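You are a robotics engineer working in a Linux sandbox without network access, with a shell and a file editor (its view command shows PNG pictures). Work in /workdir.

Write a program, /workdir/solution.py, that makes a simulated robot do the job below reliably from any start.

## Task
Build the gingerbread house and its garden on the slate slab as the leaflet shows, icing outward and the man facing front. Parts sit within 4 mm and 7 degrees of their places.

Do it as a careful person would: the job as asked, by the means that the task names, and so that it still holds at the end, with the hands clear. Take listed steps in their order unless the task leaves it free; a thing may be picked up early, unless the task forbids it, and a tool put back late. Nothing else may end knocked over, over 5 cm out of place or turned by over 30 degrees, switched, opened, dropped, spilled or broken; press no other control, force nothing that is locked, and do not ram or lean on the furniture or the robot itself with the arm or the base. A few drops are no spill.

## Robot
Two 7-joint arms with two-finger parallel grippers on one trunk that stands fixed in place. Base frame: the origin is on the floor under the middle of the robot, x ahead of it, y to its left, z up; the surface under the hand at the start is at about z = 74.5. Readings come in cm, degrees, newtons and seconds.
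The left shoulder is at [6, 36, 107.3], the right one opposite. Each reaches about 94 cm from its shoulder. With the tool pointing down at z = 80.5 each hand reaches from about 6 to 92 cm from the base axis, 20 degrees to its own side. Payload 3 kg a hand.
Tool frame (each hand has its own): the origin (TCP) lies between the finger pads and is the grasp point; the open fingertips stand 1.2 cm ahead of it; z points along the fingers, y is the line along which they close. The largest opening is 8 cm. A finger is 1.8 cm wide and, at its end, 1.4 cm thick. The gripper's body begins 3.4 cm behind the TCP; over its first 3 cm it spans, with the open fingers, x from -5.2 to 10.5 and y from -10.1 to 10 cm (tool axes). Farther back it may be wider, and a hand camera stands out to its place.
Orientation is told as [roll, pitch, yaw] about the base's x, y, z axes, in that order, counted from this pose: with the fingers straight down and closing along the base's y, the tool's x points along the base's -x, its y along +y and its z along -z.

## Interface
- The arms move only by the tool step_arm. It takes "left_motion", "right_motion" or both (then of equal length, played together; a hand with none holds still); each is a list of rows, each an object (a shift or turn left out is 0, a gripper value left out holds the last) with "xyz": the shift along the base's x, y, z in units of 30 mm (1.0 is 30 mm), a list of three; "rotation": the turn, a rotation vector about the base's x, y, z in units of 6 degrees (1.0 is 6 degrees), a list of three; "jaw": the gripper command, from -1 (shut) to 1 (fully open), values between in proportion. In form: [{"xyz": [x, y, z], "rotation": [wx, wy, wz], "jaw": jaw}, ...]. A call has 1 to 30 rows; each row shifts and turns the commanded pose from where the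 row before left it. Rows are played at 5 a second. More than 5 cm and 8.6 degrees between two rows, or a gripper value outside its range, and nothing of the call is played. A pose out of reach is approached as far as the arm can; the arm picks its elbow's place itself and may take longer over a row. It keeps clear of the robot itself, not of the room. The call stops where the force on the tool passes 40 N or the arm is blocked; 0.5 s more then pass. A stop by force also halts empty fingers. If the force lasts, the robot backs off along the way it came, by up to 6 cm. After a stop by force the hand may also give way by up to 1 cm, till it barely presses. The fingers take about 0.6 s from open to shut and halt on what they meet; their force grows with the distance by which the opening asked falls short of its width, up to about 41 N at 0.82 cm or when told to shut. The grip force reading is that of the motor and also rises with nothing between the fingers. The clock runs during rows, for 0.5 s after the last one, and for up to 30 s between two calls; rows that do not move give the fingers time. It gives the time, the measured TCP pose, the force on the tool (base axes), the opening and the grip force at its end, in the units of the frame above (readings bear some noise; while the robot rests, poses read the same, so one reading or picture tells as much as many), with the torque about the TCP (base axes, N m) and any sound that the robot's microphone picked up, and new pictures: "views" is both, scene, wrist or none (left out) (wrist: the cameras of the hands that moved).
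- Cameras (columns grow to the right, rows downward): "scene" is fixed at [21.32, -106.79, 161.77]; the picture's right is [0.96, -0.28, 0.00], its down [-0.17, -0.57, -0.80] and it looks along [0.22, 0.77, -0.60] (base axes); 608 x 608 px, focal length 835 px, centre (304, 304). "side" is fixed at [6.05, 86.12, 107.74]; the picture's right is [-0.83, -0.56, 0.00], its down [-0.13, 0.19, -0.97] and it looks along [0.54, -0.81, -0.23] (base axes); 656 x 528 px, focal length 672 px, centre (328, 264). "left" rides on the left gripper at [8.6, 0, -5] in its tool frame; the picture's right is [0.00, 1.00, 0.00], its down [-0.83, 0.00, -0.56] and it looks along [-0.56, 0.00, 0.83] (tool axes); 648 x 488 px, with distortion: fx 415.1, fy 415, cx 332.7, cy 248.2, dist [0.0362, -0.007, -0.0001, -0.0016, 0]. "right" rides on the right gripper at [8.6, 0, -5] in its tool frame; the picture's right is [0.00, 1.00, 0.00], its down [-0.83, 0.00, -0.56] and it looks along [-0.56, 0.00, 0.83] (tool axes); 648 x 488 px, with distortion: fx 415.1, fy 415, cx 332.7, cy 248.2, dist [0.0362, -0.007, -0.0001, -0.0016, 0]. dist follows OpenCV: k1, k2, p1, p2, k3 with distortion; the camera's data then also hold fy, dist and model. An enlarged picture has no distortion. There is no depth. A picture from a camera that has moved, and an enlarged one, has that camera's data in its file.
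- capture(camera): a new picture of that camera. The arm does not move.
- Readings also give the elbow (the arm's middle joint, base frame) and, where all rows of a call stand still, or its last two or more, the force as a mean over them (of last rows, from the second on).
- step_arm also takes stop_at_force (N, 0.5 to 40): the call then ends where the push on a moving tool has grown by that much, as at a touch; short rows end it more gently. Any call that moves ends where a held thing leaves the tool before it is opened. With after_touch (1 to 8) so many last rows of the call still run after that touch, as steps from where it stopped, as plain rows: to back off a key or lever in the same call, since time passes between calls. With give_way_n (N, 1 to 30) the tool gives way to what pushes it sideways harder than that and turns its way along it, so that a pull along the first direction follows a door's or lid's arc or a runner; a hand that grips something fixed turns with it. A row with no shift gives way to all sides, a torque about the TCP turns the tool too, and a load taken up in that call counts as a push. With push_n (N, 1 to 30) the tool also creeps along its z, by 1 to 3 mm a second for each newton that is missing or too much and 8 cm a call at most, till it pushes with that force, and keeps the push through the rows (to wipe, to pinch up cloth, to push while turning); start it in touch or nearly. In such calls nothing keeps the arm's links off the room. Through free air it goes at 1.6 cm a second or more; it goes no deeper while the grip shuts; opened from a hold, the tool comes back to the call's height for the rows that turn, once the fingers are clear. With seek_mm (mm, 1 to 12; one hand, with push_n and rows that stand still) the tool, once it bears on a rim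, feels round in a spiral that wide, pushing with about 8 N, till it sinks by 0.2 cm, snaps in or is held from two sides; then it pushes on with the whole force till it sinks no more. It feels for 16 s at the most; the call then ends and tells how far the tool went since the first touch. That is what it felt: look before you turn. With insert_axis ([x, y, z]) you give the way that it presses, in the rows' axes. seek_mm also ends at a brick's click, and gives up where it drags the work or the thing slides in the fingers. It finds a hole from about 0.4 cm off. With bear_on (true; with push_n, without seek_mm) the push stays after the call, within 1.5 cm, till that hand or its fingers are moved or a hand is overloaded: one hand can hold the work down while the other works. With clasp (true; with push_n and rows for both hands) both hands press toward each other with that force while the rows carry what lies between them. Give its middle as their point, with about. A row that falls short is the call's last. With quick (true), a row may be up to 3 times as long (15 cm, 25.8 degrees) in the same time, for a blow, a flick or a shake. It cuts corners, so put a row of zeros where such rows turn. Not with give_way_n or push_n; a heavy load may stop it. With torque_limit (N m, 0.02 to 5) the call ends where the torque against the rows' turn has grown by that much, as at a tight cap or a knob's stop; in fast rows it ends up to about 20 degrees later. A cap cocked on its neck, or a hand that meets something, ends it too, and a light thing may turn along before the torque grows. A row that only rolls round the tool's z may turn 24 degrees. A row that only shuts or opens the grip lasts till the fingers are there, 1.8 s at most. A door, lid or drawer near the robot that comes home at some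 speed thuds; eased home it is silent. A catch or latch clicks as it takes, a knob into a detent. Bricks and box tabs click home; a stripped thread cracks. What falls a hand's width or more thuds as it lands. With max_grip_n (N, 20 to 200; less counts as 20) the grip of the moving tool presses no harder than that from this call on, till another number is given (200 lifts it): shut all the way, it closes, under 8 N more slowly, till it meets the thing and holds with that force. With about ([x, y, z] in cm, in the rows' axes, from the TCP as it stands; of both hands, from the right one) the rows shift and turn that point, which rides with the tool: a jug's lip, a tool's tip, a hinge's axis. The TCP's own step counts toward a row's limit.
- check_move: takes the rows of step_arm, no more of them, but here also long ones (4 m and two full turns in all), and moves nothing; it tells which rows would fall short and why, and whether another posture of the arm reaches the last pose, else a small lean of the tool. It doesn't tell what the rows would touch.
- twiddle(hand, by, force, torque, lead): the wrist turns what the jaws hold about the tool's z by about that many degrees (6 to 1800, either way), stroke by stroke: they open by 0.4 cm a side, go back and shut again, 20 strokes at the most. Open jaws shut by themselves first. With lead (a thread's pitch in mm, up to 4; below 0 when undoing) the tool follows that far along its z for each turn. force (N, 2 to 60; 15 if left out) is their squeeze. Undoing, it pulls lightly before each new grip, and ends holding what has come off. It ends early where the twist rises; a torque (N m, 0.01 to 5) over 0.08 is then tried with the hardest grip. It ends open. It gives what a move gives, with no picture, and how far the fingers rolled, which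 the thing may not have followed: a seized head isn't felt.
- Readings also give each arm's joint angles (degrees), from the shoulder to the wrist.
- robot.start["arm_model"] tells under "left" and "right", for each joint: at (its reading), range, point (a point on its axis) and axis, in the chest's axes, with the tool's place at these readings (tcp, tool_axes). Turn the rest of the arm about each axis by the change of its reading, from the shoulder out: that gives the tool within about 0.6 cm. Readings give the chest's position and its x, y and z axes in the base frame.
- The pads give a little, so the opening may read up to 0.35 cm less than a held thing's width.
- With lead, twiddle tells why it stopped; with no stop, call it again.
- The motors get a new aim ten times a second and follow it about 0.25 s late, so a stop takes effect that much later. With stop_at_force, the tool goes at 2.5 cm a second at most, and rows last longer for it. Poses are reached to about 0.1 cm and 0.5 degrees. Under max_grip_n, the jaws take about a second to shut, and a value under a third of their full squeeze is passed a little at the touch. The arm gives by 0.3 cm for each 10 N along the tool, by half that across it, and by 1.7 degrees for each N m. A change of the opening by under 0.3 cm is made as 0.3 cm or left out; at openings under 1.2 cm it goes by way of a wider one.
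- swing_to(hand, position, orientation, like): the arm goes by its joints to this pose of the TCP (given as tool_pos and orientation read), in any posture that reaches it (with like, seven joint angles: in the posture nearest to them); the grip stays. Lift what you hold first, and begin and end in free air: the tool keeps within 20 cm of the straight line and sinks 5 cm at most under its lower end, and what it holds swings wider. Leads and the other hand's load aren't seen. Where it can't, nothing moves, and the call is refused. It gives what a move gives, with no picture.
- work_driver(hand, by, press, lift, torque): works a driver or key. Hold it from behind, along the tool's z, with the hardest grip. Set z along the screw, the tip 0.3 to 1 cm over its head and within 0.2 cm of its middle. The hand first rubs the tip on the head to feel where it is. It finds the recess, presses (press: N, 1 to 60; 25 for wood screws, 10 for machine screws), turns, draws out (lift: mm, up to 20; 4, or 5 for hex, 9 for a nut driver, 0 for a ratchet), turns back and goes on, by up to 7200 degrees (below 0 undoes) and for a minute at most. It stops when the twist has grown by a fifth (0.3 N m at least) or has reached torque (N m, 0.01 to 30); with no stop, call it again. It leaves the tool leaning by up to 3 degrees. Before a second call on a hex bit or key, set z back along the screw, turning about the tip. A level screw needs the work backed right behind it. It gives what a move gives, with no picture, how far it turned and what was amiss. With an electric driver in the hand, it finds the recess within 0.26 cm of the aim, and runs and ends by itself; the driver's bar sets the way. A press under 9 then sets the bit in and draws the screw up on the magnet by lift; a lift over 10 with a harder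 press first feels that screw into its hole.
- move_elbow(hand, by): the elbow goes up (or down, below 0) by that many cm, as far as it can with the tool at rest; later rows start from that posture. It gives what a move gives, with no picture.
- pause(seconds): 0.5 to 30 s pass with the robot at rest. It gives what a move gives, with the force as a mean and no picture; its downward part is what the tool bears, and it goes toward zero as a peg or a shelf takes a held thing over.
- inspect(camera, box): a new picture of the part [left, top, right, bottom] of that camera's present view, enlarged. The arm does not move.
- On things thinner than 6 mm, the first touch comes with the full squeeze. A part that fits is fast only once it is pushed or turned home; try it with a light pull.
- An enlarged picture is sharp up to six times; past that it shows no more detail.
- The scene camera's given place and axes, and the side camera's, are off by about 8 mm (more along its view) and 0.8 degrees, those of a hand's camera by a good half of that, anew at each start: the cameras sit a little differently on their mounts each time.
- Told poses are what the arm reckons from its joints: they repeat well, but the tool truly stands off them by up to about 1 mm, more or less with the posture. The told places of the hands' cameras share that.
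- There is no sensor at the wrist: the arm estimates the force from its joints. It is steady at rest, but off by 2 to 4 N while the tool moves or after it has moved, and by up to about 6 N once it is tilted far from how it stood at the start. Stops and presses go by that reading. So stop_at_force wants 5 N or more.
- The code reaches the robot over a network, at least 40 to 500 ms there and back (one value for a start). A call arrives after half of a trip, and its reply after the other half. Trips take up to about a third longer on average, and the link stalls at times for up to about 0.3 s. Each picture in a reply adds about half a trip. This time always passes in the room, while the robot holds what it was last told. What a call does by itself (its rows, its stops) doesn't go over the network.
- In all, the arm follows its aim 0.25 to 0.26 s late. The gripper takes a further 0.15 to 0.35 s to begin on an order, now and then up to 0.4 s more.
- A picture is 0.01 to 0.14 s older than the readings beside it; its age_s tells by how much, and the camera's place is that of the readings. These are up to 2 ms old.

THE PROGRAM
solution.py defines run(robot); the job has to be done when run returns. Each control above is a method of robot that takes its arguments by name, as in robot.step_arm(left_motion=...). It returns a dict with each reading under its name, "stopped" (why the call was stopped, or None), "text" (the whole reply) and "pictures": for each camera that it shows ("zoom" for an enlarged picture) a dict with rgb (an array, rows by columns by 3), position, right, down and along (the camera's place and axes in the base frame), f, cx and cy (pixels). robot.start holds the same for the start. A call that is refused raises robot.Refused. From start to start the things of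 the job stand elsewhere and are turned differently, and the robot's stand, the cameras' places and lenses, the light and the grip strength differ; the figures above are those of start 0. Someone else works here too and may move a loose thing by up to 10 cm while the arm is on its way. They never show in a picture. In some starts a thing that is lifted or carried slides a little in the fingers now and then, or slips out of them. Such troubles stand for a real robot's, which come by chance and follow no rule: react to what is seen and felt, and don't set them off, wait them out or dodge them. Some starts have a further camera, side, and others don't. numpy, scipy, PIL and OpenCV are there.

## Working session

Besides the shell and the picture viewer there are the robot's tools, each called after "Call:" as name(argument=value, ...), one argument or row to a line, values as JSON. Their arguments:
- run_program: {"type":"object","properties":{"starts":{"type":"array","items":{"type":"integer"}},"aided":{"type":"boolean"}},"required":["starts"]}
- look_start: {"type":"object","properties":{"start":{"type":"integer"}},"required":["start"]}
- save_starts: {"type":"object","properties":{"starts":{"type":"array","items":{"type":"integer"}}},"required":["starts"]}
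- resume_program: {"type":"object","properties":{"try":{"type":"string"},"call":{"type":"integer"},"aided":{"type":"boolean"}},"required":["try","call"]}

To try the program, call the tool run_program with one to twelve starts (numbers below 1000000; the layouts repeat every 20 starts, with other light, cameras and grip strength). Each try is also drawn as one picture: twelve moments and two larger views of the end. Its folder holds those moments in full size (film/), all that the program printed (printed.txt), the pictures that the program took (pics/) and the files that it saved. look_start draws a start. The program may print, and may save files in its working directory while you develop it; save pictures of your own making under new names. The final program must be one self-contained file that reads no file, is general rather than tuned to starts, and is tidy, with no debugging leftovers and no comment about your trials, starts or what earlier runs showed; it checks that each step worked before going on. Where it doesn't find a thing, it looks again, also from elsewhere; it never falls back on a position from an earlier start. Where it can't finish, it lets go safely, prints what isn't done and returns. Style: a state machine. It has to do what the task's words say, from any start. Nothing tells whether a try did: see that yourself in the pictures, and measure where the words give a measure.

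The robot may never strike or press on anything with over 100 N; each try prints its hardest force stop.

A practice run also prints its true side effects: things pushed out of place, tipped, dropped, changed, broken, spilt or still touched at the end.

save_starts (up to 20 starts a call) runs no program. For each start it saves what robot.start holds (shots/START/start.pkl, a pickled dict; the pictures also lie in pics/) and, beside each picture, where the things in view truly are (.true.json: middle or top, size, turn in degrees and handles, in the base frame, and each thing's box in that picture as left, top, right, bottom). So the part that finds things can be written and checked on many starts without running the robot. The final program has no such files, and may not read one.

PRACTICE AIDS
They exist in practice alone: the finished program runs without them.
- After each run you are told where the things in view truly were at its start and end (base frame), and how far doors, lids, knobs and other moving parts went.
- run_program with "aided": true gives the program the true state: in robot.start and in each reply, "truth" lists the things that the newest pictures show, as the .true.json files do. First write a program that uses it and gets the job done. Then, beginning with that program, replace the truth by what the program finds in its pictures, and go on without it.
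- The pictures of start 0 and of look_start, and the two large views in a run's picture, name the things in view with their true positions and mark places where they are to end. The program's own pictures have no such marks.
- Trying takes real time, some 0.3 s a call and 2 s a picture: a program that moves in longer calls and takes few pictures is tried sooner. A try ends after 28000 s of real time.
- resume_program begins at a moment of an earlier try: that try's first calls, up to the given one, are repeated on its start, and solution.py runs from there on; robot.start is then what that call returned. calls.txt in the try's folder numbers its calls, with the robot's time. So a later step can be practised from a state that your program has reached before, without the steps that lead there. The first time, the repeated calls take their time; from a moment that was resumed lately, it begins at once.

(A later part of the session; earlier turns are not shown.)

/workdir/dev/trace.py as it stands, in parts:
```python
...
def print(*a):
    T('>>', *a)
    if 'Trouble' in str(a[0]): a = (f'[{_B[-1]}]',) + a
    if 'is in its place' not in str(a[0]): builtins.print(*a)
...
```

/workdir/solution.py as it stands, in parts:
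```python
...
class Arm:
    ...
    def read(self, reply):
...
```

```bash
cd /workdir; cat src/c_arm.py
```

```text
# ---------------------------------------------------------------- the arms

FINGERS_DOWN = turn("y", 180)
FULL_OPENING = 8.0
EMPTY = 0.4
GRIP_FORCE, DRAG_FORCE = 20.0, 5.0
MAX_ROWS = 30
APPROACH = 4.5
GRASP_PLAY = 1.6
RELEASE_PLAY = 1.0
JOINT_MARGIN, AT_EASE = 6.0, 18.0
COLUMN_RADIUS = 14.5
CAMERA_PLACE = frame((0, 1, 0), (-0.827, 0, -0.562), (-0.562, 0, 0.827), (8.6, 0, -5))


class Trouble(Exception):
    """A step did not work."""


class Slipped(Trouble):
    """The held part has left the fingers."""

    def __init__(self, part):
        super().__init__(f"the {part.kind} slipped out of the fingers")
        self.part = part


class Chain:
    """The kinematics of one arm."""

    def __init__(self, model, chest):
        self.rest, self.limits = np.array(model["at"]), np.array(model["range"])
        self.points = apply(chest, model["point"])
        self.axes = np.array(model["axis"]) @ chest[:3, :3].T
        self.tool = chest @ frame(*model["tool_axes"], model["tcp"])
        self.shoulder = self.points[0]
        self.outward = np.sign(self.shoulder[1])

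    def forward(self, joints):
        """The tool's pose, and a point on and the direction of each joint's axis."""
        pose, points, axes = np.eye(4), np.empty((7, 3)), np.empty((7, 3))
        for i, angle in enumerate(np.radians(joints - self.rest)):
            points[i], axes[i] = pose[:3, :3] @ self.points[i] + pose[:3, 3], pose[:3, :3] @ self.axes[i]
            step = np.eye(4)
            step[:3, :3] = cv2.Rodrigues(self.axes[i] * angle)[0]
            step[:3, 3] = self.points[i] - step[:3, :3] @ self.points[i]
            pose = pose @ step
        return pose @ self.tool, points, axes

    def ease(self, joints):
        """How many degrees the joints are from their limits, from a stretched elbow and from a straight wrist."""
        if joints is None:
            return -np.inf
        return min(*(joints - self.limits[:, 0]), *(self.limits[:, 1] - joints), joints[3] - 32, abs(joints[5]) + 3)

    def follow(self, goal, seed):
        """Joint angles near the seed that reach the pose without a roll of the upper arm, or None."""
        joints, free = np.array(seed, float), [0, 1, 3, 4, 5, 6]
        joints[3] = max(joints[3], 45)
        for _ in range(20):
            tool, points, axes = self.forward(joints)
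            error = difference(tool, goal)
            if np.abs(error).max() < 0.03:
                return joints
            jacobian = np.c_[np.radians(np.cross(axes, tool[:3, 3] - points)), axes][free]
            step = np.linalg.solve(jacobian @ jacobian.T + 1e-4 * np.eye(6), jacobian @ error)
            joints[free] += step * min(1, 25 / np.abs(step).max())
        return None

    def posture(self, goal, roll):
        """Joint angles that reach the pose with the upper arm rolled so far and the elbow high, or None."""
        toward = heading(goal[:3, 3] - self.shoulder) * self.axes[0, 2]
        seed = np.array([toward - 0.8 * roll, 15, roll, 110, 0, 60, 0])
        left = self.forward(seed)[0][:3, :3].T @ goal[:3, :3]
        seed[6] = heading((left[0, 0] + left[1, 1], left[1, 0] - left[0, 1])) * np.sign(self.axes[6] @ self.tool[:3, 2])
        joints = self.follow(goal, seed)
        if joints is None:
            return None
        elbow = self.forward(joints)[1][3]
        if roll and (abs(joints[1]) > 50 or elbow[1] * self.outward < 22):
            return None
        joints[6] = wrapped(joints[6] - self.limits[6].mean()) + self.limits[6].mean()
        return joints

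    def solve(self, goal):
        """Joint angles that reach the pose at ease, with the elbow as upright as that allows; or None."""
        stretch, postures = np.linalg.norm(apply(goal, (0, 0, -21)) - self.shoulder), [None]
        for roll in [] if stretch > 82 else [0] if stretch > 62 else [0, 30, -30, 55, -55, 75, -75]:
            postures.append(self.posture(goal, roll * self.outward))
            if self.ease(postures[-1]) > AT_EASE:
                break
        best = max(postures, key=self.ease)
        return best if self.ease(best) > JOINT_MARGIN and self.clears_column(best) else None

    def bend(self, first, last):
        """How far the hand, on its way by the joints from one posture to another, strays from the straight way."""
        poses = [self.forward(joints)[0] for joints in np.linspace(first, last, 5)]
        steps = np.linspace(np.zeros(6), difference(poses[0], poses[-1]), 5)
        return max(np.dot(gap(pose, advanced(poses[0], step)), (1, 0.2)) for pose, step in zip(poses, steps))

    def spheres(self, joints):
        """Centres and radii of spheres that cover the arm and its hand."""
        tool, points, _ = self.forward(joints)
        line = [points[0], points[3], points[4], apply(tool, (0, 0, -21)), apply(tool, (0, 0, -10))]
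        links = np.concatenate([np.linspace(a, b, count)
                                for a, b, count in zip(line, line[1:], (5, 7, 2, 3))])
        hand = apply(tool, [(0, -7, -7), (0, 7, -7), (8.5, 0, -7), (0, 0, -2)])
        return np.r_[links, hand], np.r_[np.full(len(links), 7.0), np.full(len(hand), 4.5)]

    def link_room(self, joints, points):
        """The least distance of the arm, from its elbow to its wrist, from the points and from the table."""
        centres, radii = (values[5:14] for values in self.spheres(joints))
        points = points[points[:, 2] > centres[:, 2].min() - 12]
        return (cdist(points, centres) - radii).min(initial=(centres[:, 2] - radii).min() - TABLE_HEIGHT)

    def clears_column(self, joints):
        """Whether the arm keeps its distance from the column on which the other arm stands."""
        centres, radii = self.spheres(joints)
        offsets = centres - self.shoulder * (1, -1, 1)
        offsets[:, 2] = np.maximum(offsets[:, 2], 0)
        return (np.linalg.norm(offsets, axis=1) - radii).min() > COLUMN_RADIUS


class Arm:
    """One arm with its gripper and its camera."""

    def __init__(self, robot, side):
        self.robot, self.side = robot, side
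        chest = frame(*robot.start["chest axes"], robot.start["chest position"])
        self.chain = Chain(robot.start["arm_model"][side], chest)
        self.mount = np.eye(4)
        self.cast = np.array([0.08, 0.07])
        self.held = None
        self.in_hand = None
        self.retreat = None
        self.dead_ends = []
        self.read(robot.start)
        self.aim = self.pose

    def read(self, reply):
        self.pose = (shift(*reply[f"{self.side}_tool_pos"])
                     @ turn("xyz", reply[f"{self.side}_orientation"]) @ FINGERS_DOWN)
        self.joints = np.array(reply[f"{self.side}_joint angles"])
        self.opening = reply[f"{self.side}_grip_width"]
        if self.held:
            self.held.pose = self.pose @ self.in_hand
            if self.opening < EMPTY:
                part, self.held = self.held, None
                self.aim = self.pose
                raise Slipped(part)

    def finish(self, reply, aim):
        """Takes in the reply to a motion, and tells whether it ran to its end."""
        self.read(reply)
        arrived = not reply["stopped"] and gap(self.pose, aim)[0] < 0.6
        self.aim = aim if arrived else self.pose
        return arrived

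    def move(self, goal, pace=3.0, **options):
        """Goes in a straight line, by so many cm a row. False where it was stopped."""
        step = difference(self.aim, goal)
        if np.abs(step).max() < 0.01:
            return True
        count = int(max(np.linalg.norm(step[:3]) / pace, np.linalg.norm(step[3:]) / min(8, 6 * pace))) + 1
        step = step / count
        row = {"xyz": list(step[:3] / 3), "rotation": list(step[3:] / 6)}
        for done in range(0, count, MAX_ROWS):
            rows = [row] * min(MAX_ROWS, count - done)
            reply = self.robot.step_arm(**{f"{self.side}_motion": rows}, **options)
            if not self.finish(reply, advanced(self.aim, step * len(rows))):
                return False
        return True

    def swing(self, goal, joints, splits=4):
        """Goes by the joints, in legs too short to stray from that way. False where the robot finds no way."""
        orientation = Rotation.from_matrix((goal @ FINGERS_DOWN)[:3, :3]).as_euler("xyz", degrees=True)
        if not splits or self.chain.bend(self.joints, joints) < (1.2 if self.held else 2.0):
            with suppress(self.robot.Refused):
                reply = self.robot.swing_to(hand=self.side, position=list(goal[:3, 3]),
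                                            orientation=list(orientation), like=list(joints))
                if not self.finish(reply, goal):
                    raise Trouble(f"the {self.side} arm was stopped on its way")
                return True
        halfway = (self.joints + joints) / 2
        return splits > 0 and (self.swing(self.chain.forward(halfway)[0], halfway, splits - 1)
                               and self.swing(goal, joints, splits - 1))

    def set_jaws(self, opening):
        row = {"jaw": 2 * min(opening / FULL_OPENING, 1) - 1}
        self.read(self.robot.step_arm(**{f"{self.side}_motion": [row]}, max_grip_n=GRIP_FORCE))

    def hold(self, part, pose):
        if not self.held:
            self.retreat = None
        self.held, self.in_hand, part.pose = part, inverse(self.pose) @ pose, pose

    def let_go(self, way_back):
        self.held, self.retreat = None, self.aim @ shift(z=-way_back)
        self.set_jaws(self.opening + RELEASE_PLAY + 0.1)

    def withdraw(self):
        """Takes the hand back out from among the things, if it is there."""
        retreat, self.retreat = self.retreat, None
        return retreat is None or self.move(retreat, 0.5, stop_at_force=15)

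    def set_down(self):
        """Lowers the held part till it touches something, and lets go of it."""
        height = lowest(self.held.shape.solids, self.held.pose) - TABLE_HEIGHT
        self.move(moved(self.aim, -(height + 1) * UP), 0.3, stop_at_force=6)
        self.let_go(APPROACH)
        self.withdraw()

    def drag(self, change):
        """Feels down for what lies under the fingers, and draws it along by this change of its pose."""
        self.move(self.aim @ shift(z=1.2), 0.12, stop_at_force=6)
        self.move(change @ self.aim, 0.3, push_n=DRAG_FORCE, stop_at_force=20)
        self.retreat = self.aim @ shift(z=-APPROACH)
        self.withdraw()

    def solids(self):
        """The hand's solids, each with the pose that it is given in."""
        return [(solid, self.pose) for solid in HAND_BODY + finger_solids(round(self.opening, 2))]

    def camera_pose(self, picture):
        """Where the camera is, by the picture's told axes and the calibrated mount."""
        told = frame(picture["right"], picture["down"], picture["along"])
        told[:3, 3] = self.pose[:3, 3] + (told @ inverse(CAMERA_PLACE))[:3, :3] @ CAMERA_PLACE[:3, 3]
        return told @ self.mount


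def looking(target, distance, azimuth, elevation, roll=0.0):
    """The tool's pose whose camera looks at the target, along that heading and so far down."""
    camera = turn("z", azimuth) @ turn("y", elevation) @ frame((0, 1, 0), (0, 0, 1), (1, 0, 0)) @ turn("z", roll)
    return shift(*target) @ camera @ shift(z=-distance) @ inverse(CAMERA_PLACE)
```

```bash
cd /workdir; grep -B12 -A10 "STOP right stopped in row 3" runs/027_*/trace.txt | cut -c1-230 | grep -v "fit#.* slab"; awk 'length>120' solution.py; python3 - <<'E'
import ast,re,collections
s=open('/workdir/solution.py').read(); t=ast.parse(s)
names=set()
for n in ast.walk(t):
    if isinstance(n,(ast.FunctionDef,ast.ClassDef)): names.add(n.name)
    if isinstance(n,ast.Name) and isinstance(n.ctx,ast.Store): names.add(n.id)
    if isinstance(n,ast.Attribute) and isinstance(n.ctx,ast.Store): names.add(n.attr)
    if isinstance(n,ast.alias): names.add((n.asname or n.name))
c=collections.Counter(re.findall(r'\w+',s))
print([n for n in names if c[n]<2])
E
head -40 solution.py
```

```text
runs/027_start110/trace.txt-   fit#135 stick v[111] agree 0.74 seen 124 [ 0.02  0.    0.02 -0.12 -0.   -0.06]
runs/027_start110/trace.txt-grasp [candy stick] call 368 t 571.0 real 846
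runs/027_start110/trace.txt-   fit#136 stick v[112] agree 0.66 seen 86 [-0.02 -0.01  0.11  0.24  0.   -0.05]
runs/027_start110/trace.txt-   closed 0.92
runs/027_start110/trace.txt-lift [candy stick] call 372 t 574.4 real 852
runs/027_start110/trace.txt-carry [candy stick] call 373 t 578.4 real 855
runs/027_start110/trace.txt-   setting right [ 0.  -0.   0.8] w 0.9 tilt 2 0 drop 0.05 cost 1.5 0s
runs/027_start110/trace.txt-   fit#139 stick v[113, 115] agree 0.62 seen 137 tool [ 0.08  0.03 -0.15 -0.    0.88 -0.11]
runs/027_start110/trace.txt-align [candy stick] call 386 t 600.4 real 894
runs/027_start110/trace.txt-insert [candy stick] call 387 t 602.2 real 896
runs/027_start110/trace.txt:   STOP right stopped in row 3 (right hand): the force on the tool changed by as much as was asked; the  [] [-0.9, 0.5, 1.1] left to go [-0.05 -0.02 -0.38] w 0.92
runs/027_start110/trace.txt-   fit#142 stick v[116, 118] agree 0.69 seen 127 tool [ 0.   -0.02 -0.01 -0.02 -0.01 -0.05]
runs/027_start110/trace.txt-release [candy stick] call 393 t 607.0 real 910
runs/027_start110/trace.txt-check [candy stick] call 395 t 611.8 real 917
runs/027_start110/trace.txt-   fit#145 stick v[119, 121] agree 0.71 seen 195 [-0.01  0.01  0.06 -0.05  0.05  0.06]
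runs/027_start110/trace.txt->> The candy stick is in its place.
runs/027_start110/trace.txt-choose [candy stick] call 398 t 611.8 real 920
--
runs/027_start114/trace.txt-   fit#109 stick v[98] agree 0.75 seen 122 [-0.05  0.11 -0.07 -0.02  0.03 -0.39]
runs/027_start114/trace.txt-grasp [candy stick] call 327 t 472.0 real 714
runs/027_start114/trace.txt-   fit#110 stick v[99] agree 0.69 seen 78 [ 0.01 -0.04 -0.01  0.02  0.    0.02]
runs/027_start114/trace.txt-   closed 0.9
runs/027_start114/trace.txt-lift [candy stick] call 331 t 475.1 real 720
runs/027_start114/trace.txt-carry [candy stick] call 332 t 478.9 real 723
runs/027_start114/trace.txt-   setting right [0.   0.21 0.77] w 0.9 tilt 15 15 drop 0.05 cost 1.8 0s
runs/027_start114/trace.txt-   fit#113 stick v[100, 102] agree 0.64 seen 107 tool [ 0.01  0.02 -0.08 -0.09 -0.54  0.2 ]
runs/027_start114/trace.txt-align [candy stick] call 346 t 497.8 real 756
runs/027_start114/trace.txt-insert [candy stick] call 347 t 499.3 real 758
runs/027_start114/trace.txt:   STOP right stopped in row 3 (right hand): the force on the tool changed by as much as was asked; the  [] [0.3, 0.4, 2.6] left to go [-0.08 -0.06 -0.44] w 0.9
runs/027_start114/trace.txt-   fit#116 stick v[103, 105] agree 0.76 seen 107 tool [-0.01  0.01  0.03 -0.09  0.49 -0.14]
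runs/027_start114/trace.txt-release [candy stick] call 353 t 504.2 real 771
runs/027_start114/trace.txt-check [candy stick] call 355 t 508.6 real 777
runs/027_start114/trace.txt-   fit#119 stick v[106, 108] agree 0.75 seen 165 [ 0.01 -0.05  0.07  0.14  0.09 -0.33]
runs/027_start114/trace.txt->> The candy stick is in its place.
runs/027_start114/trace.txt-choose [candy stick] call 358 t 508.6 real 780
['__bool__']
"""Builds the gingerbread house and its garden on the slate slab.

Lengths are in cm and angles in degrees. Poses are 4 x 4 matrices.
"""
from collections import Counter, defaultdict
from contextlib import suppress
from dataclasses import dataclass, replace
from functools import cached_property, lru_cache
from itertools import combinations, islice, product

import cv2
import numpy as np
from scipy.optimize import least_squares
from scipy.spatial.distance import cdist
from scipy.spatial.transform import Rotation


# ---------------------------------------------------------------- geometry

UP = np.array([0.0, 0.0, 1.0])


def shift(x=0.0, y=0.0, z=0.0):
    pose = np.eye(4)
    pose[:3, 3] = x, y, z
    return pose


def turn(axes, degrees):
    pose = np.eye(4)
    pose[:3, :3] = Rotation.from_euler(axes, degrees, degrees=True).as_matrix()
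    return pose


def frame(x, y, z, origin=(0, 0, 0)):
    """The pose with these axes, made exactly orthonormal."""
    pose = shift(*origin)
    pose[:3, :3] = Rotation.from_matrix(np.array([x, y, z], float).T).as_matrix()
    return pose
```

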